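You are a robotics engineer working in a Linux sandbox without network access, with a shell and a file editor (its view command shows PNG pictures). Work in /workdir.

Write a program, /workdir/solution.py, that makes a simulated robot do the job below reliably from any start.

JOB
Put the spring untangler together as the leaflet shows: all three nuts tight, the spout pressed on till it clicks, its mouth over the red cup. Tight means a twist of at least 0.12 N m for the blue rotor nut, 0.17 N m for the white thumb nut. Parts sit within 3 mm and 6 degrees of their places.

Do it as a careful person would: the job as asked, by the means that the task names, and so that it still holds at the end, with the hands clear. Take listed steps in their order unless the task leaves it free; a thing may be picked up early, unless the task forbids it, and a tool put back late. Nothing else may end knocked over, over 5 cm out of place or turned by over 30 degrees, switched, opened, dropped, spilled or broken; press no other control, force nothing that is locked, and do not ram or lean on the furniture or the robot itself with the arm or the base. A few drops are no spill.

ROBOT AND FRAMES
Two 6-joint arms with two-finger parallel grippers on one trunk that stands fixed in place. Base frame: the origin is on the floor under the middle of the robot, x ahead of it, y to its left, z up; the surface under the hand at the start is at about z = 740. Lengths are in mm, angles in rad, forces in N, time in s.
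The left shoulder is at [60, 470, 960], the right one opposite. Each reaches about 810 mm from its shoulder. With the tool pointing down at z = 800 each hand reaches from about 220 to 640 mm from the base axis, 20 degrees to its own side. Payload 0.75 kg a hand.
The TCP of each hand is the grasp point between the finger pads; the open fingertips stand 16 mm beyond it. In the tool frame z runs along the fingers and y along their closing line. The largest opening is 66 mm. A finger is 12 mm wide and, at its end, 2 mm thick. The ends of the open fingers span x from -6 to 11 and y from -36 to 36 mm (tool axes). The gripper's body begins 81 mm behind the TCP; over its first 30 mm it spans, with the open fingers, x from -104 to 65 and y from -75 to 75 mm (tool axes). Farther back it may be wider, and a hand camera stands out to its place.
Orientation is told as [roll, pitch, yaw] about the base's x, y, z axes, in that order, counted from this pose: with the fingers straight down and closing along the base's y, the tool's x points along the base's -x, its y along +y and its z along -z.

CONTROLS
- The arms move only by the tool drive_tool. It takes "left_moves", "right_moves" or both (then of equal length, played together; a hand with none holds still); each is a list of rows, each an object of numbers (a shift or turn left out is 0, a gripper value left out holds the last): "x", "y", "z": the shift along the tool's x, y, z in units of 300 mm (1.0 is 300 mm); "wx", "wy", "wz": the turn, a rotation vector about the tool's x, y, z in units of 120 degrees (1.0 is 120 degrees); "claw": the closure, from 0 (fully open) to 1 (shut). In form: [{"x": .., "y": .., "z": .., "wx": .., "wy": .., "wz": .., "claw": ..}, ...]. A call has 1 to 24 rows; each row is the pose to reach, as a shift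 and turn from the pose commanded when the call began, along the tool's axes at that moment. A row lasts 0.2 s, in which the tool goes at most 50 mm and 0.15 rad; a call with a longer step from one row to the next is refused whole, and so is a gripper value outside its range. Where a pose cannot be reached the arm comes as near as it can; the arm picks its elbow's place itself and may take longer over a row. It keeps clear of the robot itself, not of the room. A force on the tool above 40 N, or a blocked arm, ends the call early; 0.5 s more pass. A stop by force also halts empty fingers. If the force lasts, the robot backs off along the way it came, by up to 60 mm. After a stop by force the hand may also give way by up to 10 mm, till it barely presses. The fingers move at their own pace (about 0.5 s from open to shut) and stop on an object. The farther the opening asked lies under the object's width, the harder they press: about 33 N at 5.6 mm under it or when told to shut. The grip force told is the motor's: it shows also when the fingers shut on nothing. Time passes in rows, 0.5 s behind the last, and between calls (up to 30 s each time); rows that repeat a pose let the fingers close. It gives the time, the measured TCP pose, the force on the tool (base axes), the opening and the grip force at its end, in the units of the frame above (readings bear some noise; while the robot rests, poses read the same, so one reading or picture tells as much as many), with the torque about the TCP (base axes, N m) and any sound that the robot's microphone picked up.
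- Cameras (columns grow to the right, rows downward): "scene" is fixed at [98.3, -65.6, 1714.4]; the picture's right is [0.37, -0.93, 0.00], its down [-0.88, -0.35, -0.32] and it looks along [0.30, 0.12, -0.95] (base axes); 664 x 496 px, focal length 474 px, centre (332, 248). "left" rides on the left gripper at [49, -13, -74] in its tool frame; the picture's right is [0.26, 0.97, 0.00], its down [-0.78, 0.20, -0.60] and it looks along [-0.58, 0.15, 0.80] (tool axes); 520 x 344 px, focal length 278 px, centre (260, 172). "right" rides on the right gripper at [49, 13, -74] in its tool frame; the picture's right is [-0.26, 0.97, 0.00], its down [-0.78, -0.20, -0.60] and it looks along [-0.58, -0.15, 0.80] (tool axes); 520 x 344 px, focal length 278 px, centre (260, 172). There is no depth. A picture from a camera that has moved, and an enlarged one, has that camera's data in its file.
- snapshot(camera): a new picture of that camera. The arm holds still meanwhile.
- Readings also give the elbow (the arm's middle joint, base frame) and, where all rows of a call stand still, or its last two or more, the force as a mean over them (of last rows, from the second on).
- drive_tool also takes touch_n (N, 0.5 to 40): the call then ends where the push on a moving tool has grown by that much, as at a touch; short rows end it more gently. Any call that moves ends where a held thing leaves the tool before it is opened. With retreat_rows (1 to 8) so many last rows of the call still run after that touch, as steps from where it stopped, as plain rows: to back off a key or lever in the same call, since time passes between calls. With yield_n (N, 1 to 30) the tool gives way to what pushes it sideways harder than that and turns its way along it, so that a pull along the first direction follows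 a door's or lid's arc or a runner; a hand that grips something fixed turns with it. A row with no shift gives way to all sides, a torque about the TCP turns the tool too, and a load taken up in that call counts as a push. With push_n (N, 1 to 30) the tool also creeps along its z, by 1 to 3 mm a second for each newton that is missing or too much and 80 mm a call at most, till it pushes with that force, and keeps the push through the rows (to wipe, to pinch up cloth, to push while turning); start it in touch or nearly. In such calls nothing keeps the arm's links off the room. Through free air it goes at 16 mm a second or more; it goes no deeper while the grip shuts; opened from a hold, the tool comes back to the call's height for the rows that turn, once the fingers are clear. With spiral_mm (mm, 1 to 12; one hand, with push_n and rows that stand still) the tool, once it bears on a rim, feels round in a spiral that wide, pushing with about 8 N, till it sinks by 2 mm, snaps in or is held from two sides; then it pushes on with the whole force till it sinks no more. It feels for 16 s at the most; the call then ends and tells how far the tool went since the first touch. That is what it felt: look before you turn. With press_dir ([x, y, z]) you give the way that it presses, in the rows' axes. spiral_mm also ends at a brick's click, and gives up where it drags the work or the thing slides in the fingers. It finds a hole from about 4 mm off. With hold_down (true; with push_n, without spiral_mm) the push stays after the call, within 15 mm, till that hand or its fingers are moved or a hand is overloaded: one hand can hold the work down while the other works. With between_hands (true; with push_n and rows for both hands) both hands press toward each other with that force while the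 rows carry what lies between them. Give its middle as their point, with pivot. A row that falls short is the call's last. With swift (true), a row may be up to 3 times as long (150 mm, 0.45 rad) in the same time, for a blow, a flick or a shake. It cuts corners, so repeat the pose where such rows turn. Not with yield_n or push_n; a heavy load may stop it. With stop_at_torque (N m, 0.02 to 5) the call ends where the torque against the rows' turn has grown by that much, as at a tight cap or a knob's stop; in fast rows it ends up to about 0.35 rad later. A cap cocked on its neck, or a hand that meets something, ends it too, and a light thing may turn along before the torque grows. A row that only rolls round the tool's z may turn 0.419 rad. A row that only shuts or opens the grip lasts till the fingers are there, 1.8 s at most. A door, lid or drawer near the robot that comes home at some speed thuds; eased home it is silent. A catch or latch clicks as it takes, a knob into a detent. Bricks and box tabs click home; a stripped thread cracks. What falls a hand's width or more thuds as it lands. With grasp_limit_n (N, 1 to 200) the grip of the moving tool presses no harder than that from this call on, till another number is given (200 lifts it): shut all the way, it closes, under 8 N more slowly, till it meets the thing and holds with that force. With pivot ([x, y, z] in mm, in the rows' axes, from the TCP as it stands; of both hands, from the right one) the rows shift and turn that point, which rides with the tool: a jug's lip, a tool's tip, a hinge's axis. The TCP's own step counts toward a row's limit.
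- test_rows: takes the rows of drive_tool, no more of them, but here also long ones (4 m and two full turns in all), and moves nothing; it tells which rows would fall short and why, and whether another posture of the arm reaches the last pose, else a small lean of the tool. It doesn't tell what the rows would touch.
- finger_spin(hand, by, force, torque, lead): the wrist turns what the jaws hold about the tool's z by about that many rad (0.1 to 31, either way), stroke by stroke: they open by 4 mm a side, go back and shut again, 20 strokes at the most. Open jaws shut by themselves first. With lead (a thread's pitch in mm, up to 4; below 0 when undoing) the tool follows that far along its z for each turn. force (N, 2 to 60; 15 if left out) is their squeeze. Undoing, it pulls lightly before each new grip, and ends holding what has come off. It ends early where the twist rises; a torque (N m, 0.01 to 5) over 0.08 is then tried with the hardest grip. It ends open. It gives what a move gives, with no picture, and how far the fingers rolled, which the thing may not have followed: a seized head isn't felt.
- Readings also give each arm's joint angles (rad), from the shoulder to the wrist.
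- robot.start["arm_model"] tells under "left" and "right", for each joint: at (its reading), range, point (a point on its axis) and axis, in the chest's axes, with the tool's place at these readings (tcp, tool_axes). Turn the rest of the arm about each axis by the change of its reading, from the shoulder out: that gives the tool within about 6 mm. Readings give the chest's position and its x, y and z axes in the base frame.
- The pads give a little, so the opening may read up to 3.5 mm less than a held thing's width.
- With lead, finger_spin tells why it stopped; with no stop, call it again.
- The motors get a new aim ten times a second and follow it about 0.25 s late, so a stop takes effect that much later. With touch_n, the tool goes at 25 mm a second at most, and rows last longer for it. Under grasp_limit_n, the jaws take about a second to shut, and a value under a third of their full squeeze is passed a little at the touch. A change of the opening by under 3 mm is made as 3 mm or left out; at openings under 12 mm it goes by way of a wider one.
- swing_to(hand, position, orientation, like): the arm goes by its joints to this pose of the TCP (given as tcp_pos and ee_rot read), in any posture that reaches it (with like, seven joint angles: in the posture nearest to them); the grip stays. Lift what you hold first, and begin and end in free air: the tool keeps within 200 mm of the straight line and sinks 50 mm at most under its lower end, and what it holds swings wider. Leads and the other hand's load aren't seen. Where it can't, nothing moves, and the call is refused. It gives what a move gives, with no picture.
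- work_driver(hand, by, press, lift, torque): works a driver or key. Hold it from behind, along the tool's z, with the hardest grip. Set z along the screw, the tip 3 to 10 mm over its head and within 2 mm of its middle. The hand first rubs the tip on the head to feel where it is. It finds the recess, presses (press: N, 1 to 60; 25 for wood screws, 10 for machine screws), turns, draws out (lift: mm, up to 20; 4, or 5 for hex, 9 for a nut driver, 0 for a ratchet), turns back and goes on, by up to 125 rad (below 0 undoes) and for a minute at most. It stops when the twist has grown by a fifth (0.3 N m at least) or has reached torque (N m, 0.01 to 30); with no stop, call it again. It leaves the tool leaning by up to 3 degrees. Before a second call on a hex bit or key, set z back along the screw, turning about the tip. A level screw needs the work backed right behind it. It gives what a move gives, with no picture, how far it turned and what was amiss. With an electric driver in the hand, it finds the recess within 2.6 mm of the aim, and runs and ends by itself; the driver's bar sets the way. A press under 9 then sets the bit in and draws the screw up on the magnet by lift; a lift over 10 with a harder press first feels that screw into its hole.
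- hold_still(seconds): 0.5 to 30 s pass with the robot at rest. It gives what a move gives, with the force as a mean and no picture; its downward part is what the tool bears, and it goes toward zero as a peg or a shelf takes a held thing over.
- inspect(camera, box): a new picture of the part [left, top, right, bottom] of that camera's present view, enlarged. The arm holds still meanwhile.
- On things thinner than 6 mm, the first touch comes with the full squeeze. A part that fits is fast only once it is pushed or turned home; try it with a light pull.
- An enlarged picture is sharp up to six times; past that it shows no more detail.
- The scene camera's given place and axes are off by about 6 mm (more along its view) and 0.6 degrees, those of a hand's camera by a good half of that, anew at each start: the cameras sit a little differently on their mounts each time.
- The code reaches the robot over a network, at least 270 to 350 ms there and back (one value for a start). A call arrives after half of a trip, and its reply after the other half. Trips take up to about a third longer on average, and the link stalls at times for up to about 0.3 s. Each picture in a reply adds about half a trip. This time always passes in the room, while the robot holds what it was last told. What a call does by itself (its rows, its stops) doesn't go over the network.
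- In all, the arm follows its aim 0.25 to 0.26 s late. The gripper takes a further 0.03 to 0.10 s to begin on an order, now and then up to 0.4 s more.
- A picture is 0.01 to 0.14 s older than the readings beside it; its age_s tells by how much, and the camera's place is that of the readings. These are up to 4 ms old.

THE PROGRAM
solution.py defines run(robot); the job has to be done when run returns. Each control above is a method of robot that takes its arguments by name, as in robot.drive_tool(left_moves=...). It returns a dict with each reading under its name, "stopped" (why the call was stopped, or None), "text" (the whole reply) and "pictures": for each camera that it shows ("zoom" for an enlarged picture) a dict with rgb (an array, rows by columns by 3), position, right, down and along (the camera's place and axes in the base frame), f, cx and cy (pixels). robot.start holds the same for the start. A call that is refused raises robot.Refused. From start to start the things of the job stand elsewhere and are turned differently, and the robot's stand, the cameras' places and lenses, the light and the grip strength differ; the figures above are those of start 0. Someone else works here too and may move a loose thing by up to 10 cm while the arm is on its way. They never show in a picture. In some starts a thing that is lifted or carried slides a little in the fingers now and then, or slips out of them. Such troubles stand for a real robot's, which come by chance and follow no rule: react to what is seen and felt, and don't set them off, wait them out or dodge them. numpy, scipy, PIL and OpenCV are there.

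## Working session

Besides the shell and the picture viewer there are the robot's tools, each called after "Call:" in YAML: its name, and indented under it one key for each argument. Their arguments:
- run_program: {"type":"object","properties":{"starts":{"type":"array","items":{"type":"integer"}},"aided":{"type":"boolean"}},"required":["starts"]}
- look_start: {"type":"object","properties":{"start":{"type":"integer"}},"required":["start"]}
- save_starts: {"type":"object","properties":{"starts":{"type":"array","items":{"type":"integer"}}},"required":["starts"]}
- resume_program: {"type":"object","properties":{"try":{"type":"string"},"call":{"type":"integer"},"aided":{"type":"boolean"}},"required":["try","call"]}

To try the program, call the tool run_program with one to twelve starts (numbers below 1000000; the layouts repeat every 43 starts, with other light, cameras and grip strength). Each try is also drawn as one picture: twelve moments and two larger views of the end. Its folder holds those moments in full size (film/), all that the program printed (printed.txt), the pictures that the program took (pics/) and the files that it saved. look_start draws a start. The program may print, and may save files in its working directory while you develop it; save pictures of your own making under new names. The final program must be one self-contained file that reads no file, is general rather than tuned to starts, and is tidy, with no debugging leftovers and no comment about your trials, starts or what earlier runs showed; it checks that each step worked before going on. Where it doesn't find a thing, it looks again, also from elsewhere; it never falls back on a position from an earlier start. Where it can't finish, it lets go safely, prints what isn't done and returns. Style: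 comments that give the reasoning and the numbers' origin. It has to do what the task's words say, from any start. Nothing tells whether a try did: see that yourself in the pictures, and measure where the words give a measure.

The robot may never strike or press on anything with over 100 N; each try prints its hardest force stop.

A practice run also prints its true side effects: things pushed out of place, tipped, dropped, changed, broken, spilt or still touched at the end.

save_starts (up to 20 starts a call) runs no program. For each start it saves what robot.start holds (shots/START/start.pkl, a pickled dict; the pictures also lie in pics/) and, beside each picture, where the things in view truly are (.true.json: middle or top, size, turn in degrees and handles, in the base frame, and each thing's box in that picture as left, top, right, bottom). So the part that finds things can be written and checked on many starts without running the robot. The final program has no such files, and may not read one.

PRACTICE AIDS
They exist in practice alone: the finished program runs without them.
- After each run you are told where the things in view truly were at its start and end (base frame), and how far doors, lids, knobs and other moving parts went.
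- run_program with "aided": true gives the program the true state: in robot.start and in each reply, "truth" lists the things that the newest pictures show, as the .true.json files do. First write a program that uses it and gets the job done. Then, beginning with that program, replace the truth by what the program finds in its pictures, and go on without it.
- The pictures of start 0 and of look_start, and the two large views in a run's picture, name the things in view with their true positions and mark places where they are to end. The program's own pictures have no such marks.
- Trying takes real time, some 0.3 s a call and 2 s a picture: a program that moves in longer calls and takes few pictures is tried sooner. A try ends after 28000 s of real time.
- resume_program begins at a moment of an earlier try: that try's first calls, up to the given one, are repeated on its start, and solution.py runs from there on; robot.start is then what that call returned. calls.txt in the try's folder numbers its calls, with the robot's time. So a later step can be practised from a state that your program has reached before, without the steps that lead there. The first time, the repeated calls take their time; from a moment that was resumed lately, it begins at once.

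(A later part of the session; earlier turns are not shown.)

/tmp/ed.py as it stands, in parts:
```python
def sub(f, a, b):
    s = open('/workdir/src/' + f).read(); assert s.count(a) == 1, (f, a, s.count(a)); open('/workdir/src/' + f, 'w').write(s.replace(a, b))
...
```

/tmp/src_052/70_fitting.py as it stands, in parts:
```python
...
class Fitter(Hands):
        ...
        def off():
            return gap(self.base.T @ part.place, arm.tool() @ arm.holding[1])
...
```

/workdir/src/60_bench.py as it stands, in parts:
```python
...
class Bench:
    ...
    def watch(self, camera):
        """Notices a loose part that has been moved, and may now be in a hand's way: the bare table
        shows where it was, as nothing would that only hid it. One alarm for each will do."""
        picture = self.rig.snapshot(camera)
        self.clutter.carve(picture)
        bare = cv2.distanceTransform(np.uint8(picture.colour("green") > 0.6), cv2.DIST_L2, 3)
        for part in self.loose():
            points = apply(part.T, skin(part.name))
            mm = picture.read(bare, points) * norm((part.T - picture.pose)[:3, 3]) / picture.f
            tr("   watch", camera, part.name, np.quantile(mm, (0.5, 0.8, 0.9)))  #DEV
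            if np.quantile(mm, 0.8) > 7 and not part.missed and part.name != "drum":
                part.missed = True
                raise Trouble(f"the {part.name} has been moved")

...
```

```bash
cd /workdir; cat src/70_fitting.py src/80_job.py
```

```text
# ----------------------------------------------------------------------------- fitting the parts

# Farthest from a shoulder, along the table, that the upright tool works over the rods' tips.
UPRIGHT_REACH = 552.0
# The task asks for 0.12 and 0.17 N m; the rest is margin for what the wrist's reading is off.
TWIST = {"blue nut": 0.22, "white nut": 0.27}
# A nut slides down its rod to this height over its seat; there the thread, of 1 mm pitch, takes it.
THREAD, PITCH = 5.8, 1.0
# A nut is spun by its upper half, since the hand sinks a little with the strokes.
SPIN_HEIGHT = 2.5
# How far over its seat a part is brought before it is turned or pressed home.
STAND_OFF = {"blue nut": THREAD, "white nut": THREAD, "spout": 4.0}
# Where a part is tried, round the place that the pictures give for it.
PECKS = [np.zeros(3)] * 4 + [rz(2.4 * k) @ (0.7 + 0.1 * k, 0, 0) for k in range(8)]
RIM = np.vstack([np.linspace((*a, 0), (*b, 0), 20) for a, b in zip(PLATE, np.roll(PLATE, 1, 0))])


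def overreach(B):
    """How far the places that need an upright tool lie beyond the nearer arm's reach."""
    places = apply(B, [(0, ROD_Y, 0), (0, -ROD_Y, 0), (SPIGOT_X, 0, 0), (0, 0, 0)])[:, :2]
    far = np.min([np.linalg.norm(places - at[:2], axis=1) for at in SHOULDER.values()], axis=0)
    return far.max() - UPRIGHT_REACH


def drawn(B, x, shift, swerve=0.0):
    """The base after its point (x, 0) has been drawn by a short shift. It swivels like a trailer:
    its friction centres on the plate's middle and resists turning as if it acted 100 mm from
    there, or about twice as far where the pads' friction on the wide dish adds to it."""
    lever = (x - PLATE[:, 0].mean()) * B[:3, 0]
    yaw = yaw_of(B) + swerve + np.cross(lever, shift)[2] / (lever @ lever + (100 + x) ** 2)
    return flat(*(apply(B, (x, 0, 0)) + shift)[:2], yaw, B[2, 3]) @ pose((-x, 0, 0))


def too_near(distances, passing, final):
    """Whether the plate's rim (a row for each pose) comes nearer than this, and than it is now."""
    now, *later = distances.min(1)
    return min(later) < min(passing, now - 1) or later[-1] < min(final, now - 1)


class Fitter(Hands):
    """The things that are done to the base."""

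    # Drawing the base into reach.

    def walled_in(self):
        """The loose parts that only the base keeps the hands from. With each come the ways to
        take it that would be open otherwise, as lists of (tool's pose, points) that need room."""
        there, gone = self.room(self.loose()), self.room([self.base, *self.loose()])
        walled = {}
        for part in self.loose():
            holds = usable_holds(part.name) + usable_holds(part.name, snug=True)
            if any(self.each_grip(part, part.T, there, holds)):
                continue
            grips = [g for S in part.same for g in self.each_grip(part, part.T, gone, holds, [S])]
            for grip in sorted(grips, key=lambda grip: grip.cost)[:30]:
                tool, cloud = part.T @ grip.G, gripper(grip.hold.opening)
                walled.setdefault(part, []).append(
                    [(tool, forearm(grip.arm.hand, grip.arm.joints(tool))),
                     *((T, cloud) for T in (tool, backed(tool, HOVER), raised(tool, 45)))])
        return walled

    def plan_drag(self, stuck):
        """The grip and the course that bring the base into reach and off the parts that it walls
        in. They disturb the fewest parts, and none that is `stuck`. No grip if none would help.

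        The arms are ten times softer across their reach than along it, so the base is drawn
        roughly toward the shoulder.
        """
        B, loose = self.base.T, [p for p in self.loose() if p not in stuck]
        walled, near = self.walled_in().values(), overreach(B) < 0
        if near and not walled:
            return None, [], []
        fixed = self.clutter.space(self.room([self.base, *loose]).points)
        others = [(p, cKDTree(apply(p.T, skin(p.name))[:, :2])) for p in loose]
        fitted = [apply(B @ A, shape.skin()) for shape, A in self.body(self.base)[1:]]
        grips, plans = self.grips(self.base, B, self.room([self.base], fitted), lift=0), []
        for arm, x in {(grip.arm, grip.hold.contact[0]): 0 for grip in grips}:
            inward = unit((SHOULDER[arm.hand] - apply(B, (x, 0, 0))) * (1, 1, 0))
            for aside, length in product(range(-45, 46, 5), range(20, 300, 10)):
                course, count = [B], length // 35 + 1
                for _ in range(count):
                    course.append(drawn(course[-1], x, rz(aside * DEG) @ inward * length / count))
                rims, over = np.array([apply(A, RIM) for A in course]), overreach(course[-1])
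                if (not (-150 if walled else -50) < over < max(-10, overreach(B) - 30)
                        or too_near(fixed[self.clutter.cells(rims)], 14, 14)):
                    continue
                blockers = [p for p, tree in others
                            if too_near(tree.query(rims[..., :2])[0], 10, 18)]
                # A course that gets it only part of the way is a last resort.
                cost = (len(blockers) + length / 120 + max(over / 50, -1) + (aside / 35) ** 2
                        + (aside / 32) ** 6 + abs(yaw_of(inv(B) @ course[-1]))
                        + (over >= -10) * (8 + over / 10))
                plans.append((cost, arm, x, course, blockers))
        itself, best = Room(apply(B, skin("base")), *fitted), (np.inf, None, [], [])
        for cost, arm, x, course, blockers in sorted(plans, key=lambda plan: plan[0]):
            if cost >= best[0]:
                break
            # The base ends up to 10 mm from where it is meant to.
            left = sum(not any(all(itself.clearance(B @ inv(course[-1]) @ T, cloud) > 12
                                   for T, cloud in way) for way in ways) for ways in walled)
            cost += 6 * left
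            if cost >= best[0] or near and left == len(walled):
                continue
            room, way = self.room([self.base, *blockers]), unit(apply(course[-1] - B, (x, 0, 0)))
            for grip in [g for g in grips if g.arm is arm and g.hold.contact[0] == x]:
                # A pull across the pads is held by their shape, one along them by friction only.
                total = cost + 1.2 * (1 - (way @ (B @ grip.G)[:3, 1]) ** 2)
                if total + 0.3 * grip.cost >= best[0]:
                    continue
                tools = [(pose(apply(A - B, (x, 0, 0))) @ B @ grip.G, A) for A in course[1:]]
                tools.append((backed(tools[-1][0], HOVER), course[-1]))
                worst, cloud = max(strain(arm, T)[0] for T, _ in tools), gripper(grip.hold.opening)
                total += 0.3 * max(worst, grip.cost)
                if total < best[0] and all(
                        room.clearance(T, cloud) > 6 and itself.clearance(B @ inv(A) @ T, cloud) > 3
                        for T, A in tools):
                    best = total, grip, course, blockers
        if best[1] is None and not near:
            raise Trouble("there is no way to draw the base into reach")
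        return best[1:]

    def drag(self, grip):
        """The base weighs more than a hand may lift, but it slides with about 12 N. It is drawn
        along its course a little at a time, for as long as it follows and its way is clear."""
        arm, x, course = grip.arm, grip.hold.contact[0], self.course
        self.grasp(self.base, grip)
        space = self.clutter.space(self.room([self.base]).points)
        start, pin, trim = arm.tool(), apply(self.base.T, (x, 0, 0)), np.zeros(3)
        pull = 11 * unit(apply(course[-1] - course[0], (x, 0, 0))) + 3 * UP
        for goal in course[1:]:
            B, target = self.base.T, apply(goal, (x, 0, 0))
            # With each step it swivels by up to 5 degrees more or less than foreseen.
            ahead = [drawn(B, x, t * (target - apply(B, (x, 0, 0))), t * swerve * DEG)
                     for swerve, t in product((-5, 5), (0.5, 1))]
            rims = np.array([apply(A, RIM) for A in (B, *ahead)])
            q = arm.joints(pose((target - pin + trim) * (1, 1, 0)) @ start, arm.q)
            blocked = goal is not course[1] and too_near(space[self.clutter.cells(rims)], 3, 3)
            if q is None or blocked:
                break
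            lead = arm.pushing(pull, q - arm.q) - arm.q + sag(arm.q)
            stopped = arm.ease_to(q - sag(q) + lead)["stopped"]
            held = pin + (arm.tool() - start)[:3, 3]
            trim = np.clip(trim + 0.7 * (target - held), -12, 12)      # the soft arm gives way
            self.base.T = drawn(B, x, held - apply(B, (x, 0, 0)))
            seen = not stopped and self.look_at_base(arm, 4.0)
            log("  drawn", (inv(goal) @ self.base.T)[:2, 3], yaw_of(inv(goal) @ self.base.T) / DEG, held - apply(self.base.T, (x, 0, 0)), arm.force, seen)  #DEV
            if not seen or norm((held - apply(self.base.T, (x, 0, 0)))[:2]) > 6:
                break
        arm.relax()
        arm.open_to(grip.hold.opening)
        self.back_off(arm)
        self.find_base(arm)

    def hemmed_in(self):
        """The loose parts that no hand could get at once the untangler stands beside them."""
        return [p for p in self.loose() if not self.graspable(p, self.later_room(p, self.parts))]

    def draw_base_near(self):
        self.free_hands()
        stuck = []
        for _ in range(14):
            grip, self.course, blockers = self.plan_drag(stuck)
            for part in blockers:
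                if not self.free_and_move(part):
                    stuck.append(part)
                    break
            else:
                for part in self.hemmed_in():
                    self.free_and_move(part)
                if grip is None:
                    return
                log(f"  drawing the base by {(self.site() - self.base.T)[:2, 3].round()} mm with "
                    f"the {grip.arm.hand} hand")
                self.drag(grip)
                stuck = []
        raise Trouble("the base doesn't come into reach")

    # Putting a part on.

    def placings(self, part):
        """The grips with which a part can be put in its place."""
        holds = [hold for hold in usable_holds(part.name) if hold.fits]
        grips = self.grips(part, self.base.T @ part.place, self.room([part]), holds, part.turns,
                           part.hover)
        # The camera looks to one side of its fingers. It should see the part, and the base past it.
        T = raised(self.base.T @ part.place, part.hover)
        for grip in grips:
            lens = copy(self.rig.lenses[grip.arm.hand])
            lens.pose = T @ grip.G @ grip.arm.mount()
            grip.cost += 2 * (middle_of(part.name, inv(grip.G))[1] * MIRROR[grip.arm.hand] > 10)
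            grip.cost += 2 * (len(Sight(lens, self.body(self.base), self.base.T,
                                        [(part.shape, T)]).points) < 110)
        return grips

    def bring_nearer(self, part):
        """One move toward getting a part to its taker; tells whether there was any."""
        takers, before = self.takers(part), self.base.T
        # Little of the table is in the reach of both arms, but a leaning hand gets farther.
        if (self.shift(part, takers) or self.make_room(part)
                or self.shift(part, takers, direct=False) or self.shift(part, [])):
            return True
        if part in self.walled_in():
            self.draw_base_near()
        return self.base.T is not before

    def fetch(self, part):
        """Gets the part into a hand that can fit it; returns that arm."""
        for _ in range(7):
            placings, arm = self.placings(part), self.holder(part)
            costs = {(grip.arm, grip.hold): grip.cost for grip in placings}
            if not placings:
                raise Trouble(f"no hand can get to the place of the {part.name}")
            if arm and (arm, part.hold) in costs:
                return arm
            if arm:
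                self.hand_over(part, arm, placings)
                continue
            self.uncover(part)
            grips = self.grips(part, part.T, self.room([part]))
            ways = [(grip.cost + costs.get((grip.arm, grip.hold), np.inf), grip) for grip in grips]
            # The spout lies on its side, so it has to change hands to be held from above.
            if part.name == "spout":
                ways += [(grip.cost + self.meeting(grip, placings)[0], grip) for grip in grips[:30]]
            cost, grip = min(ways, key=lambda way: way[0], default=(np.inf, None))
            if cost < np.inf:
                self.pick_up(part, grip)
            elif not self.bring_nearer(part):
                self.doubt_place(part)
                raise Trouble(f"no hand can get at the {part.name}")
        if not self.holder(part):
            self.doubt_place(part)
        raise Trouble(f"the {part.name} doesn't get to a hand that can fit it")

    def put_on(self, part, arm):
        """Brings the held part over its place and lowers it there.

        The hand strays by up to 1.5 mm on its way down, more than the holes allow. So where the
        part comes to rest too high, it is lifted a little and tried again, later also round about.
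        """
        T = self.carried(part, self.grip_of(arm), self.base.T @ part.place, self.room(), part.turns,
                         part.hover)
        if T is None:
            self.put_away(arm, self.takers(part))
            raise Trouble(f"the {part.name} lay badly in the fingers")
        part.place, depth = inv(self.base.T) @ T, STAND_OFF.get(part.name, 0.0)

        def tool(height, aside=np.zeros(3)):
            return pose(aside + height * UP) @ self.base.T @ part.place @ inv(arm.holding[1])

        def off():
            return gap(self.base.T @ part.place, arm.tool() @ arm.holding[1])
        self.travel(arm, tool(part.hover))
        if not self.look_at_base(arm, 1.0):
            self.find_base(arm)
            self.travel(arm, tool(part.hover))
        self.measure_held(arm)
        rest, inside, self.rig.clicked = part.entry, 0, False
        # Low over the base, the edges that show through the drum would be taken for its own.
        opaque = part.name != "drum"
        for k, aside in enumerate(PECKS):
            if k and k % 3 == 0 and not opaque:
                self.slide(arm, tool(part.hover), speed=6.0)
                self.measure_held(arm)
            self.slide(arm, tool(rest + 6), speed=6.0)
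            if k % 3 == 0:
                if opaque:
                    self.measure_held(arm)
                self.look_at_base(arm, 1.0)
            arm.home_in(tool(rest + 2.5, aside), arm.holding[1][:3, 3], across=0.5, height=1.5,
                        degrees=1.2, tries=10)
            if arm.dip(off()[2] - max(rest - 3, depth + 1)):
                self.lower(arm, tool(depth))
                if opaque:
                    self.measure_held(arm)            # it may have given way in the fingers
< truncated lines 277-288 >
... the wrist resists being bent aside."""
        for aim in [arm.pushing(-force * UP) for force in range(8, 54, 4)]:
            before = arm.force[2]
            if self.rig.clicked or arm.ease_to(aim)["stopped"]:
                break
            log("  press", arm.force, gap(self.base.T @ part.place, arm.tool() @ arm.holding[1]))  #DEV
            if arm.force[2] < before - 15:            # at its limit, the robot has dropped the aim
                arm.forget_aim()
                break
        arm.relax()
        # A click may go unheard, but only a part that has clicked withstands a pull.
        if not self.rig.clicked and not self.is_fast(arm):
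            raise Trouble(f"the {part.name} hasn't clicked")
        part.tight = True

    def seat(self, part, arm, shift=1.5, degrees=2.5):
        """How a fitted part sits, as a six-vector from its place; None if it doesn't show."""
        place = self.base.T @ part.place
        cov = spinless(part, spread([shift, shift, 3.0], degrees))
        found = self.close_view(arm.hand, part, raised(place, max(part.height, 0)), cov, 12)[1]
        log("  seat", part.name, found.edges, found.paint, found.count, gap(place, found.T) / ([1] * 3 + [DEG] * 3))  #DEV
        return gap(place, found.T) if found.count >= 20 and found.edges > 0.42 else None

    def confirm(self, part, arm):
        """Sees that a part sits within the task's 3 mm and 6 degrees. One view can mislead, so
        it takes three against it before the part counts as loose again."""
        seats = []
        for k in range(3):
            if k:
                self.look_from_above(arm, apply(self.base.T, part.place[:3, 3]))
            self.check_base(arm, 1.0)
            seat = self.seat(part, arm)
            if seat is not None:
                if norm(seat[:3] - max(part.height, 0) * UP) < 2.6 and norm(seat[3:]) < 5 * DEG:
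                    return
                seats.append(seat)
        if part.tight:                                # pulling at it would only lift the base
            if seats:
                self.doubts.add(f"the {part.name} is fast, but looks off its place")
            return
        part.fitted, part.astray = False, True
        part.T = self.base.T @ part.place @ nudge(np.median(seats, axis=0)) if seats else None
        if seats or not self.search([part]):
            raise Trouble(f"the {part.name} doesn't sit right")
        part.fitted = True
        self.doubts.add(f"the {part.name} was felt to go on, but doesn't show")

    # Nuts.

    def spinning(self, part):
        """The tool's pose for turning a nut on its rod."""
        return raised(self.base.T @ part.place, max(part.height, 0) + SPIN_HEIGHT) @ part.hold.G

    def take_nut(self, part):
        """Puts the open fingers round a nut that is on its rod; returns the arm."""
        holds = [hold for hold in HOLDS[part.name] if hold.fits]
        grips = self.grips(part, self.base.T @ part.place, self.room([part]), holds)
        if not grips:
            raise Trouble(f"no hand can get to the {part.name}")
        arm, part.hold = grips[0].arm, grips[0].hold.slid(grips[0].G)
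        arm.open_to(part.hold.opening, grasp_limit_n=200)
        self.travel(arm, backed(self.spinning(part), HOVER - 12))
        if not self.look_at_base(arm, 2.0):
            self.find_base(arm)
            self.travel(arm, backed(self.spinning(part), HOVER - 12))
        # Counted turns tell its height better than a picture, unless it hasn't followed them.
        seat = self.seat(part, arm, shift=0.5, degrees=0.3)
        if seat is not None and abs(seat[2] - part.height) > 3:
            part.height = float(np.clip(seat[2], 0, THREAD))
        self.slide(arm, backed(self.spinning(part), 18))
        arm.home_in(backed(self.spinning(part), 18), across=2, height=4, degrees=1.5)
        self.slide(arm, self.spinning(part), speed=5.0)
        arm.relax()
        return arm

    def centre_on(self, part, arm):
        """Sets the wrist's axis on the rod's, as it drifts a little with every stroke."""
        R, before = arm.tool()[:3, :3], arm.aim
        lag = np.clip(arm.q - arm.aim - sag(arm.q), -STICKING, STICKING)
        arm.home_in(pose(self.spinning(part)[:3, 3], turn(np.cross(R[:, 2], -UP)) @ R), (0, 0, 10),
                    across=1.0, height=1.8, degrees=1.5, tries=8)
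        if arm.aim is not before:                     # the next stroke will shake the joints loose
            arm.ease_to(arm.q - sag(arm.q) - lag)

    def stroke(self, part, arm):
        """The wrist's angles between which the fingers, opened round a nut, keep clear."""
        points = self.room([part]).points
        room = Room(points[points[:, 2] > arm.tool()[2, 3] - FINGER_TIP + 6])
        angles = np.arange(-2.8, 2.81, 0.1)
        cloud = gripper(part.hold.width + 6)
        clear = np.array([room.clearance(arm.tool(np.r_[arm.q[:5], a]), cloud) for a in angles])
        runs, _ = ndimage.label(clear > min(8.0, clear.max() - 1))
        run = runs[np.argmin(np.where(runs > 0, abs(angles - arm.q[5]), np.inf))]
        # After three quarters of a turn each new grip centres the hand across the last one.
        return angles[runs == run][:48][[0, -1]][::MIRROR[arm.hand]]

    def tighten(self, part, arm, last):
        """Turns on slowly with the hardest grip. Tells whether the twist has stopped the wrist
        twice running before it got to `last`."""
        way, stops = MIRROR[arm.hand], 0
        arm.open_to(0, grasp_limit_n=200)
        while stops < 2 and way * (last - arm.q[5]) > 0.15:
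            arm.roll_to(arm.q[5])                     # the stop counts from the twist at the start
            before = arm.q[5]
            reply = arm.roll_to(before + way * min(way * (last - before), 0.8), step=0.035,
                                stop_at_torque=TWIST[part.name])
            stops = stops + 1 if "torque" in (reply["stopped"] or "") else 0
            log("  tighten", round(abs(arm.q[5] - before), 2), stops, arm.opening)  #DEV
            if reply["stopped"] and not stops:
                raise Trouble(f"the {arm.hand} arm was stopped: {reply['stopped']}")
        return stops == 2

    def screw(self, part, stop_short=0.0):
        """Turns a nut down, stroke by stroke, until it is tight or `stop_short` over its seat."""
        if part.tight or stop_short and part.height < stop_short + 0.1:
            return
        arm = self.take_nut(part)
        self.centre_on(part, arm)
        first, last = self.stroke(part, arm)
        way, opening, seated = MIRROR[arm.hand], part.hold.width + 6, False
        log("  stroke", arm.hand, first, last)  #DEV
        while not part.tight and (not stop_short or part.height > stop_short + 0.1):
            if part.height < -4:
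                raise Trouble(f"the {part.name} turns without getting tight")
            # The closed fingers follow the nut; if they end up off its place, the base has crept.
            crept = norm((arm.tool() - self.spinning(part))[:2, 3]) > 1.2
            self.checked(arm, arm.roll_to(first, opening))
            if crept:
                self.look_at_base(arm, 1.0)
            self.centre_on(part, arm)
            if not stop_short and (seated or part.height < 0.3):
                part.tight = self.tighten(part, arm, last)
            else:
                # A light grip slips at about 0.2 N m, so a late stop does the thread no harm.
                angle = min(abs(last - first), (part.height - stop_short) * 2 * PI / PITCH)
                reply = arm.roll_to(first + way * angle, 0, 0.4 if part.height > 1.3 else 0.2,
                                    grasp_limit_n=15, stop_at_torque=0.1)
                seated = bool(reply["stopped"]) and part.height < 2.5
            part.height -= PITCH * max(abs(arm.q[5] - first), 0.6) / (2 * PI)
            log("  turned", round(part.height, 2), seated, crept, arm.opening, (arm.tool() - self.spinning(part))[:3, 3])  #DEV
            if abs(arm.opening - part.hold.width) > 3.5:
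                raise Trouble(f"the fingers have lost the {part.name}")
        arm.open_to(opening, grasp_limit_n=200)
        self.back_off(arm)
        if part.tight:
            part.height = 0.0
            self.confirm(part, arm)


# ------------------------------------------------------------------------------------- the job

class Job(Fitter):
    """The leaflet's steps, and what is done when one goes wrong."""

    def steps(self):
        rotor, blue, drum, lid, white, twin, cup, spout, funnel = self.parts
        # One white nut alone would tip the lid, so the first waits just over its seat.
        return [("calibrate the cameras on the base", self.calibrate),
                ("find the parts", self.survey),
                ("draw the base into reach", self.draw_base_near),
                ("put the rotor on", lambda: self.add(rotor)),
                ("screw the blue nut tight", lambda: self.add_nut(blue)),
                ("put the drum on", lambda: self.add(drum)),
                ("put the lid on", lambda: self.add(lid)),
                ("run the first white nut down", lambda: self.add_nut(white, 0.6)),
                ("screw the second white nut tight", lambda: self.add_nut(twin)),
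                ("screw the first white nut tight", lambda: self.add_nut(white)),
                ("put the cup in its dish", lambda: self.add(cup)),
                ("press the spout on", lambda: self.add(spout)),
                ("put the funnel in its socket", lambda: self.add(funnel)),
                ("look the work over", self.look_over)]

    def seek(self, parts):
        """Returns the parts that don't show. A nut is small enough to hide under the spout."""
        missing, spout = self.search(parts), self.parts[-2]
        if (any("nut" in part.name for part in missing) and spout in self.loose()
                and spout.came_from is None):
            self.shunned.append(smeared(apply(spout.T, skin("spout")), 25))
            moved = self.free_and_move(spout)
            self.shunned.pop()
            if moved:
                return self.search(missing)
        return missing

    def survey(self):
        for part in self.seek([p for p in (self.board, *self.parts) if p.T is None
                               and not self.holder(p)]):
            log(f"  the {part.name} doesn't show yet")

    def add(self, part):
        """Fits a part, unless that is done, and sees that it sits right."""
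        arm = self.takers(part)[0]
        self.free_hands(but=part)
        if not part.fitted:
            self.choose(part)
            if not self.placings(part):
                self.draw_base_near()
            arm = self.fetch(part)
            self.put_on(part, arm)
            if part.name == "spout":
                self.press_home(part, arm)
            part.fitted, part.height = True, THREAD * (part.name in TWIST)
            self.let_go(arm)
            self.back_off(arm)
        self.confirm(part, arm)

    def add_nut(self, part, stop_short=0.0):
        if not part.fitted:
            self.add(part)
        self.free_hands()
        self.screw(part, stop_short)

    def choose(self, part):
        """Makes sure that the part's whereabouts are known; of two alike, it gets the handier."""
        if self.holder(part):
            return
        shoulder = SHOULDER[self.takers(part)[0].hand]
        alike = [p for p in self.loose() if p.name == part.name]
        if alike:
            nearest = min(alike, key=lambda p: norm(p.T[:3, 3] - shoulder))
            part.T, nearest.T = nearest.T, part.T
        elif self.seek([part]):
            raise Trouble(f"the {part.name} is nowhere to be seen")

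    def look_over(self):
        """The parts that a later step might have brushed against."""
        for part in self.parts[-3:]:
            self.add(part)

    def withdraw(self, arm):
        """Gets a hand out of whatever it is in or on."""
        room, cloud = self.room(extra=[self.outline(self.other(arm))]), self.load(arm)
        if min(room.clearance(arm.tool(), cloud), above_table(arm.tool(), cloud)) > 15:
            return
        arm.relax()
        if arm.holding:
            self.lift(arm, 32)
        else:
            arm.open_to(arm.opening + 8, grasp_limit_n=200)
            self.back_off(arm)

    def recover(self, afresh):
        """Frees the hands, with `afresh` also of what they hold, and takes stock."""
        self.course = []
        for arm in sorted(self.arms.values(), key=lambda arm: bool(arm.holding)):
            self.withdraw(arm)
            if arm.holding and afresh:
                self.put_away(arm, self.takers(arm.holding[0]))
            if not arm.holding:
                self.park(arm)
        if self.calibrated:
            self.review()

    def review(self):
        """Something has moved, so other things may have, too."""
        lost = [p for p in self.parts if not p.fitted and not self.holder(p) and p.T is None]
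        due = next((p for p in self.parts if not p.fitted), None)
        known = [self.base, *self.loose()]
        if due in lost and due.astray:
            self.search_on_top(due)
            lost = [p for p in lost if p.T is None]
        for arm in self.arms.values():
            self.park(arm)
        unseen = [p for p in known if not convincing(
            p.name, self.close_view("scene", p, p.T, resting(p, p.T, 1.0), 12)[1])]
        for part in unseen:                           # it may only be hidden from the scene camera
            arm = self.watcher(part.T[:3, 3])
            if part is self.base:
                self.find_base(arm)
            else:
                self.look_from_above(arm, middle_of(part.name, part.T))
                lost += [part] * (not self.update(arm, part, 3.0))
        self.search(lost)

    def persist(self, step):
        for attempt in range(8):
            try:
                if attempt:
                    self.recover(afresh=attempt % 2 == 0)
                step()
                return True
            except Trouble as trouble:
                log(f"  {trouble}")
        return False

    def leave(self):
        """Sets down what is still held and takes the hands away."""
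        def unload(arm):
            if arm.holding:
                self.put_away(arm, [])
        for arm in sorted(self.arms.values(), key=lambda arm: bool(arm.holding)):
            for move in (self.withdraw, *[unload] * 3, self.park):    # it may take several spots
                try:
                    move(arm)
                except Trouble as trouble:
                    log(f"  {trouble}")


def run(robot):
    job = Job(robot)
    steps = job.steps()
    while steps:
        log(steps[0][0])
        if not job.persist(steps[0][1]):
            break
        steps.pop(0)
    job.leave()
    for doubt in sorted(job.doubts):
        log("In doubt:", doubt)
    log("Not done: " + "; ".join(title for title, _ in steps) if steps else "All steps are done.")
```

```bash
cd /workdir; python3 - <<'E'
import sys; sys.path.insert(0,'dev')
from ed import *
sub('60_bench.py','''        """Notices a loose part that has been moved, and may now be in a hand's way: the bare table
        shows where it was, as nothing would that only hid it. One alarm for each will do."""
''','''        """Notices a loose part that has been moved, and may now be in a hand's way: the bare table
        shows where it was, as nothing would that only hid it. One alarm for each will do.

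        A fifth of the part has to lie 7 mm deep in bare table, which is more than the cameras are
        off. The table always shows through the clear drum, so that is left out.
        """
''')
E
./build.sh dev/full.py; grep -il "crack" runs/05[0-3]_start*/* 2>/dev/null | head; cat src/40_arm.py
```

```text
3169 solution.py


# ---------------------------------------------------------------------------------------- arms

# What is off about an arm: six joint zeros, the shoulder's pose and the camera's pose on the hand.
ERROR_SIZE = np.r_[np.array([0.7, 0.7, 0.7, 2, 2, 2]) * DEG, [2] * 3, [0.2 * DEG] * 3,
                   [4] * 3, [0.3 * DEG] * 3]
# How far a joint stays behind its aim after a short step, and how widely it lands round that.
STICKING = np.array([0.0025, 0.016, 0.005, 0.002, 0.003, 0.003])
SCATTER = np.array([0.0016, 0.0035, 0.004, 0.0016, 0.0035, 0.0025])
STIFFNESS = np.array([43, 265, 227, 10, 37, 10.4])    # of the joints, in N m to the radian
JOINT_SETS = np.array(list(product((False, True), repeat=6))[1:])
ROW_UNITS = np.array([300] * 3 + [120 * DEG] * 3)     # of drive_tool's shifts and turns


def sag(q):
    """The shoulder and the elbow hang below their aim in proportion to the hand's lever."""
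    fore = FOREARM * np.sin(q[1] + q[2]) + 90 * np.sin(q[1] + q[2] + q[4] * np.cos(q[3]))
    whole = fore + UPPER_ARM * np.sin(q[1] + CRANK)
    return np.array([0, 0.011 * whole, 0.008 * fore, 0, 0, 0]) / 300


class Arm:
    """One arm. Poses are true ones, by the calibration; `q` and `aim` are in the motors' terms."""

    def __init__(self, rig, hand):
        self.rig, self.hand = rig, hand
        self.errors = np.zeros(18)
        self.biases = [np.zeros(6)]                   # of the pose reading against the pictures'
        self.claw, self.holding = 0.0, None           # holding: (part, its pose in the tool frame)
        self.note(rig.robot.start)
        self.aim = self.q - sag(self.q)

    def note(self, reply):
        if self.hand + "_tcp_pos" not in reply:
            return
        at, rot, angles, self.opening = (
            reply[f"{self.hand}_{key}"] for key in ("tcp_pos", "ee_rot", "joint angles", "opening"))
        self.force = np.array(reply[self.hand + "_contact_force"])
        self.torque = np.array(reply[self.hand + "_ft_torque"])  #DEV
        self.read = pose(at, Rotation.from_euler("xyz", rot).as_matrix() @ DOWN)
        # The pose reading is finer than the joint readings, which only pick the branch.
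        angles, bias = np.delete(angles, 2), np.mean(self.biases, axis=0)
        q = backward(self.hand, pose(at + bias[:3], turn(bias[3:]) @ self.read[:3, :3]), angles)
        self.q = angles if q is None or abs(q - angles).max() > 0.02 else q

    def joints_in(self, picture):
        return backward(self.hand, picture.told @ inv(camera_mount(self.hand)), self.q)

    def stand(self):
        at = pose(SHOULDER[self.hand])
        return at @ nudge(self.errors[6:12]) @ inv(at)

    def mount(self):
        return camera_mount(self.hand) @ nudge(self.errors[12:])

    def tool(self, q=None):
        return self.stand() @ forward(self.hand, (self.q if q is None else q) + self.errors[:6])

    def joints(self, T, like=None):
        """The joint readings at which the tool is truly at T, or None if that is out of range."""
        q = backward(self.hand, inv(self.stand()) @ T, like)
        if q is None:
            return None
        q = q - self.errors[:6]
        return q if (q > JOINT_LOW + 0.04).all() and (q < JOINT_HIGH - 0.04).all() else None

    def play(self, aims, claw=None, **options):
        """Sends joint aims as rows, 24 to a call. Returns the last reply."""
        self.claw = self.claw if claw is None else float(claw)
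        for first in range(0, len(aims), 24):
            chunk, origin = aims[first:first + 24], forward(self.hand, self.aim)
            rows = [gap(origin, forward(self.hand, q)) / ROW_UNITS for q in chunk]
            rows = [dict(zip(("x", "y", "z", "wx", "wy", "wz"), row.tolist())) for row in rows]
            if claw is not None:
                rows = [dict(row, claw=self.claw) for row in rows]
            reply = self.rig.call("drive_tool", **{self.hand + "_moves": rows}, **options)
            self.aim = chunk[-1]
            if reply["stopped"]:
                self.forget_aim()
                break
        return reply

    def forget_aim(self):
        """After the robot has chosen an aim itself, all that is known is that it lies near."""
        self.aim = self.q - sag(self.q)

    def relax(self):
        """Takes the aim back to where the arm is, so that it stops pushing."""
        self.ease_to(self.q - sag(self.q), 0.03)

    def correct_aim(self, path):
        """After a move through free air. A joint that has just moved lands within its scatter of
        where it was sent, and none rests farther from its aim than its friction allows. What goes
        beyond that shows that the aim isn't where it is believed to be."""
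        miss = (self.q - path[-1]) * (abs(path[-1] - path[-5:][0]) > 0.01)
        rest, room = self.q - sag(self.q), STICKING + 2.5 * SCATTER
        aim = self.aim + miss - 0.6 * miss.clip(-0.008, 0.008)
        self.aim = np.clip(aim, rest - room, rest + room)

    def follow(self, path, speed=35.0, **options):
        """Runs through joint postures at about `speed` mm a row, easing in and out."""
        path = np.array([self.q, *path])
        poses = [forward(self.hand, q) for q in path]
        steps = np.array([gap(a, b) for a, b in zip(poses, poses[1:])])
        rows = np.maximum(np.linalg.norm(steps[:, :3], axis=1) / speed,
                          np.linalg.norm(steps[:, 3:], axis=1) / min(0.11, speed / 250))
        rows = np.r_[0, np.cumsum(rows + 1e-6)]
        ease = np.minimum(np.arange(1, int(rows[-1]) + 4), 3.0)
        ease = np.cumsum(np.minimum(ease, ease[::-1]))
        path = np.array([np.interp(ease / ease[-1] * rows[-1], rows, joint) for joint in path.T]).T
        # Each joint's aim leads it by its friction, in the direction in which it is going.
        aims, lead = [self.aim], self.aim - self.q + sag(self.q)
        for before, q in zip([self.q, *path], path):
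            going = np.minimum(abs(q - before) / 0.002, 1)
            lead = lead + going * (0.8 * STICKING * np.sign(q - before) - lead)
            aim = q - sag(q) + lead
            step = gap(forward(self.hand, aims[-1]), forward(self.hand, aim))
            count = int(max(norm(step[:3]) / 47, norm(step[3:]) / 0.14)) + 1       # a row's limits
            aims += list(np.linspace(aims[-1], aim, count + 1)[1:])
        return self.play(aims[1:], **options)

    def straight(self, A, B, like):
        """Joint postures that take the tool along a straight line; None if one is out of range."""
        x, path = gap(A, B), []
        for t in np.linspace(0, 1, int(max(norm(x[:3]) / 15, norm(x[3:]) / 0.1)) + 2)[1:]:
            like = self.joints(A @ nudge(t * x), like)
            if like is None:
                return None
            path.append(like)
        return path

    def slide(self, T, speed=15.0, **options):
        path = self.straight(self.tool(), T, self.q)
        if path is None:
            raise Trouble(f"the {self.hand} arm can't reach along that line")
        return self.follow(path, speed, **options)

    def home_in(self, T, point=(0, 0, 0), across=0.6, height=1.5, degrees=0.8, tries=25):
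        """Trims until `point` of the tool is within these tolerances of where T has it.

        Every joint that moves lands at random within its SCATTER, so each try moves only the
        set of joints that promises the least error, and the others stay stuck where they are.
        """
        scale = 1 / np.array([across, across, height] + [degrees * DEG] * 3)
        lead = np.outer((-1, 1), STICKING)
        for _ in range(tries):
            now = self.tool()
            miss = scale * np.r_[apply(T, point) - apply(now, point),
                                 turn_of(T[:3, :3] @ now[:3, :3].T)]
            if max(norm(miss[:2]), abs(miss[2]), norm(miss[3:])) < 1:
                return True
            J = jacobian(self.hand, self.q + self.errors[:6])
            J[:3] += np.cross(J[3:].T, now[:3, :3] @ point).T
            J *= scale[:, None]
            plans = []
            for moved in JOINT_SETS:
                step = np.zeros(6)
                step[moved] = np.linalg.lstsq(J[:, moved], miss, rcond=None)[0]
                plans.append((norm(miss - J @ step) ** 2 + 0.6 * norm(J * SCATTER * moved) ** 2,
                              step))
            step = min(plans, key=lambda plan: plan[0])[1]
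            before, way, joints = self.q, (step > 0).astype(int), np.arange(6)
            aim = np.where(step != 0, before + step - sag(before) + lead[way, joints], self.aim)
            count = int(abs(step).max() / 0.02) + 1
            if self.play(list(np.linspace(self.aim, aim, count + 1)[1:]))["stopped"]:
                return False
            short = np.where(step != 0, before + step - self.q, 0)
            lead[way, joints] += 0.6 * short
            lead = np.clip(lead, -STICKING - 5 * SCATTER, STICKING + 5 * SCATTER)
        return False

    def dip(self, depth):
        """Lowers the tool by the shoulder alone, which keeps it best on its line, until it has
        sunk by `depth` or bears on something with about 3 N. Tells whether it got down."""
        lever, goal = -jacobian(self.hand, self.q)[2, 1], self.tool()[2, 3] - depth
        aim, stalls = self.aim.copy(), 0
        aim[1] = max(aim[1], (self.q - sag(self.q) + 0.6 * STICKING)[1])
        while self.tool()[2, 3] > goal and stalls < 3:
            before, aim = self.tool()[2, 3], aim + [0, 2.5 / lever, 0, 0, 0, 0]
            if self.play([(self.aim + aim) / 2, aim])["stopped"]:
                return False
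            stalls = stalls + 1 if before - self.tool()[2, 3] < 0.9 else 0
        return stalls < 3

    def pushing(self, force, going=None):
        """The aim at which the tool pushes with this force while the joints are `going` that way,
        or while something holds it where it is."""
        torque = force @ jacobian(self.hand, self.q)[:3] / 1000
        going = torque if going is None else going / 0.02
        return self.q - sag(self.q) + torque / STIFFNESS + STICKING * np.clip(going, -1, 1)

    def ease_to(self, aim, step=0.012, **options):
        count = int(abs(aim - self.aim).max() / step) + 1
        return self.play(list(np.linspace(self.aim, aim, count + 1)[1:]), **options)

    def open_to(self, opening, **options):
        return self.play([self.aim] * 2, claw=np.clip(1 - opening / WIDEST, 0, 1), **options)

    def roll_to(self, angle, opening=None, step=0.4, **options):
        """Turns the last joint alone, by `step` a row, after the fingers have had their time."""
        aims = list(np.linspace(self.aim, np.r_[self.aim[:5], angle],
                                int(abs(angle - self.aim[5]) / step) + 2)[1:])
        if opening is None:
            return self.play(aims, **options)
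        return self.play([self.aim] * 3 + aims, claw=1 - opening / WIDEST, **options)


class Rig:
    """The robot with its cameras, and their calibration."""

    def __init__(self, robot):
        self.robot = robot
        self.arms = {hand: Arm(self, hand) for hand in HANDS}
        self.scene_error, self.clicked = np.zeros(6), False
        pictures = robot.start["pictures"]
        self.usual_greens = {camera: green_in(data["rgb"]) for camera, data in pictures.items()}
        self.greens = dict(self.usual_greens)
        self.lenses = {camera: self.develop(camera, data) for camera, data in pictures.items()}

    def call(self, name, **arguments):
        try:
            reply = getattr(self.robot, name)(**arguments)
        except self.robot.Refused as refusal:
            raise Trouble(f"{name} was refused: {refusal}") from None
        for arm in self.arms.values():
            arm.note(reply)
        heard = reply["text"].partition("heard:")[2].partition("\n")[0]
        self.clicked |= "click" in heard or "snap" in heard
        return reply

    def develop(self, camera, data):
        # Each picture has its own exposure, so the table in it is the better measure of its light.
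        green, share = table_colour(data["rgb"], self.usual_greens[camera])
        if share > 0.1:
            self.greens[camera] = green
        green = self.greens[camera]
        picture = Picture(data, green, camera)
        if camera in self.arms:
            arm = self.arms[camera]
            picture.q, picture.opening = arm.joints_in(picture), round(arm.opening, 1)
            told = picture.told @ inv(camera_mount(camera))
            arm.biases.append(np.r_[told[:3, 3] - arm.read[:3, 3],
                                    turn_of(told[:3, :3] @ arm.read[:3, :3].T)])
        self.place(picture)
        return picture

    def place(self, picture):
        """Gives a picture its camera's calibrated pose."""
        if picture.camera in self.arms:
            arm = self.arms[picture.camera]
            picture.pose = arm.tool(picture.q) @ arm.mount()
            picture.blinds = [(fingers_shape(picture.opening), inv(arm.mount()))]
        else:
            picture.pose = picture.told @ nudge(self.scene_error)

    def snapshot(self, camera):
        return self.develop(camera, self.call("snapshot", camera=camera)["pictures"][camera])

    def camera_pose(self, camera):
        if camera in self.arms:
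            return self.arms[camera].tool() @ self.arms[camera].mount()
        return self.lenses[camera].told @ nudge(self.scene_error)

    def close_up(self, camera, points, margin):
        """An enlarged picture of these points and `margin` mm round them; None if out of view."""
        lens = self.lenses[camera]
        seen = apply(inv(self.camera_pose(camera)), np.reshape(points, (-1, 3)))
        uv = lens.pixels(seen[seen[:, 2] > 20])
        if not lens.inside(uv).any():
            return None
        room = margin * lens.f / np.median(seen[:, 2].clip(20))
        low, high = np.maximum(uv.min(0) - room, 0), np.minimum(uv.max(0) + room, lens.size)
        half = lens.size / 2 * np.clip(((high - low) / lens.size).max(), 1 / 6, 1)
        if half[0] > 0.45 * lens.size[0]:
            return self.snapshot(camera)
        middle = np.clip((low + high) / 2, half, lens.size - half)
        box = [int(v) for v in (*(middle - half), *(middle + half))]
        reply = self.call("inspect", camera=camera, box=box)
        return self.develop(camera, reply["pictures"]["zoom"])

    def calibrate(self, base_views, finger_views, base):
        """Fits the errors of both arms and of the scene camera, and the base's pose, to views of
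        the base and of the fingers. A view is (picture, pose in its camera's frame, information).
        """
        size = np.r_[ERROR_SIZE, ERROR_SIZE, [5, 5, 8], [0.6 * DEG] * 3,
                     [30, 30, 0.5], np.array([0.15, 0.15, 10]) * DEG]
        # No view counts as better than the arm's own model is: 0.2 mm and 0.08 degrees.
        roots = [np.linalg.cholesky(np.linalg.inv(np.linalg.inv(information + 1e-6 * np.eye(6))
                                                  + spread(0.2, 0.08))).T
                 for *_, information in base_views + finger_views]

        def misses(x):
            errors = x * size
            self.arms["left"].errors, self.arms["right"].errors = errors[:18], errors[18:36]
            self.scene_error, B = errors[36:42], base @ nudge(errors[42:])
            for picture, *_ in base_views:
                self.place(picture)
            gaps = [gap(picture.pose @ seen, B) for picture, seen, _ in base_views]
            gaps += [gap(self.arms[picture.camera].mount() @ seen, np.eye(4))
                     for picture, seen, _ in finger_views]
            gaps = np.array([root @ g for root, g in zip(roots, gaps)])
            return gaps, np.linalg.norm(gaps, axis=1, keepdims=True)

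        x, trust = np.zeros(48), 1.0
        for _ in range(3):                            # a view that disagrees loses its say
            x = least_squares(lambda x: np.r_[(misses(x)[0] * trust).ravel(), x], x, method="lm",
                              ftol=1e-3).x
            trust = 1 / np.hypot(1, misses(x)[1] / 5)
        return base @ nudge((x * size)[42:]), misses(x)[1].ravel()
```

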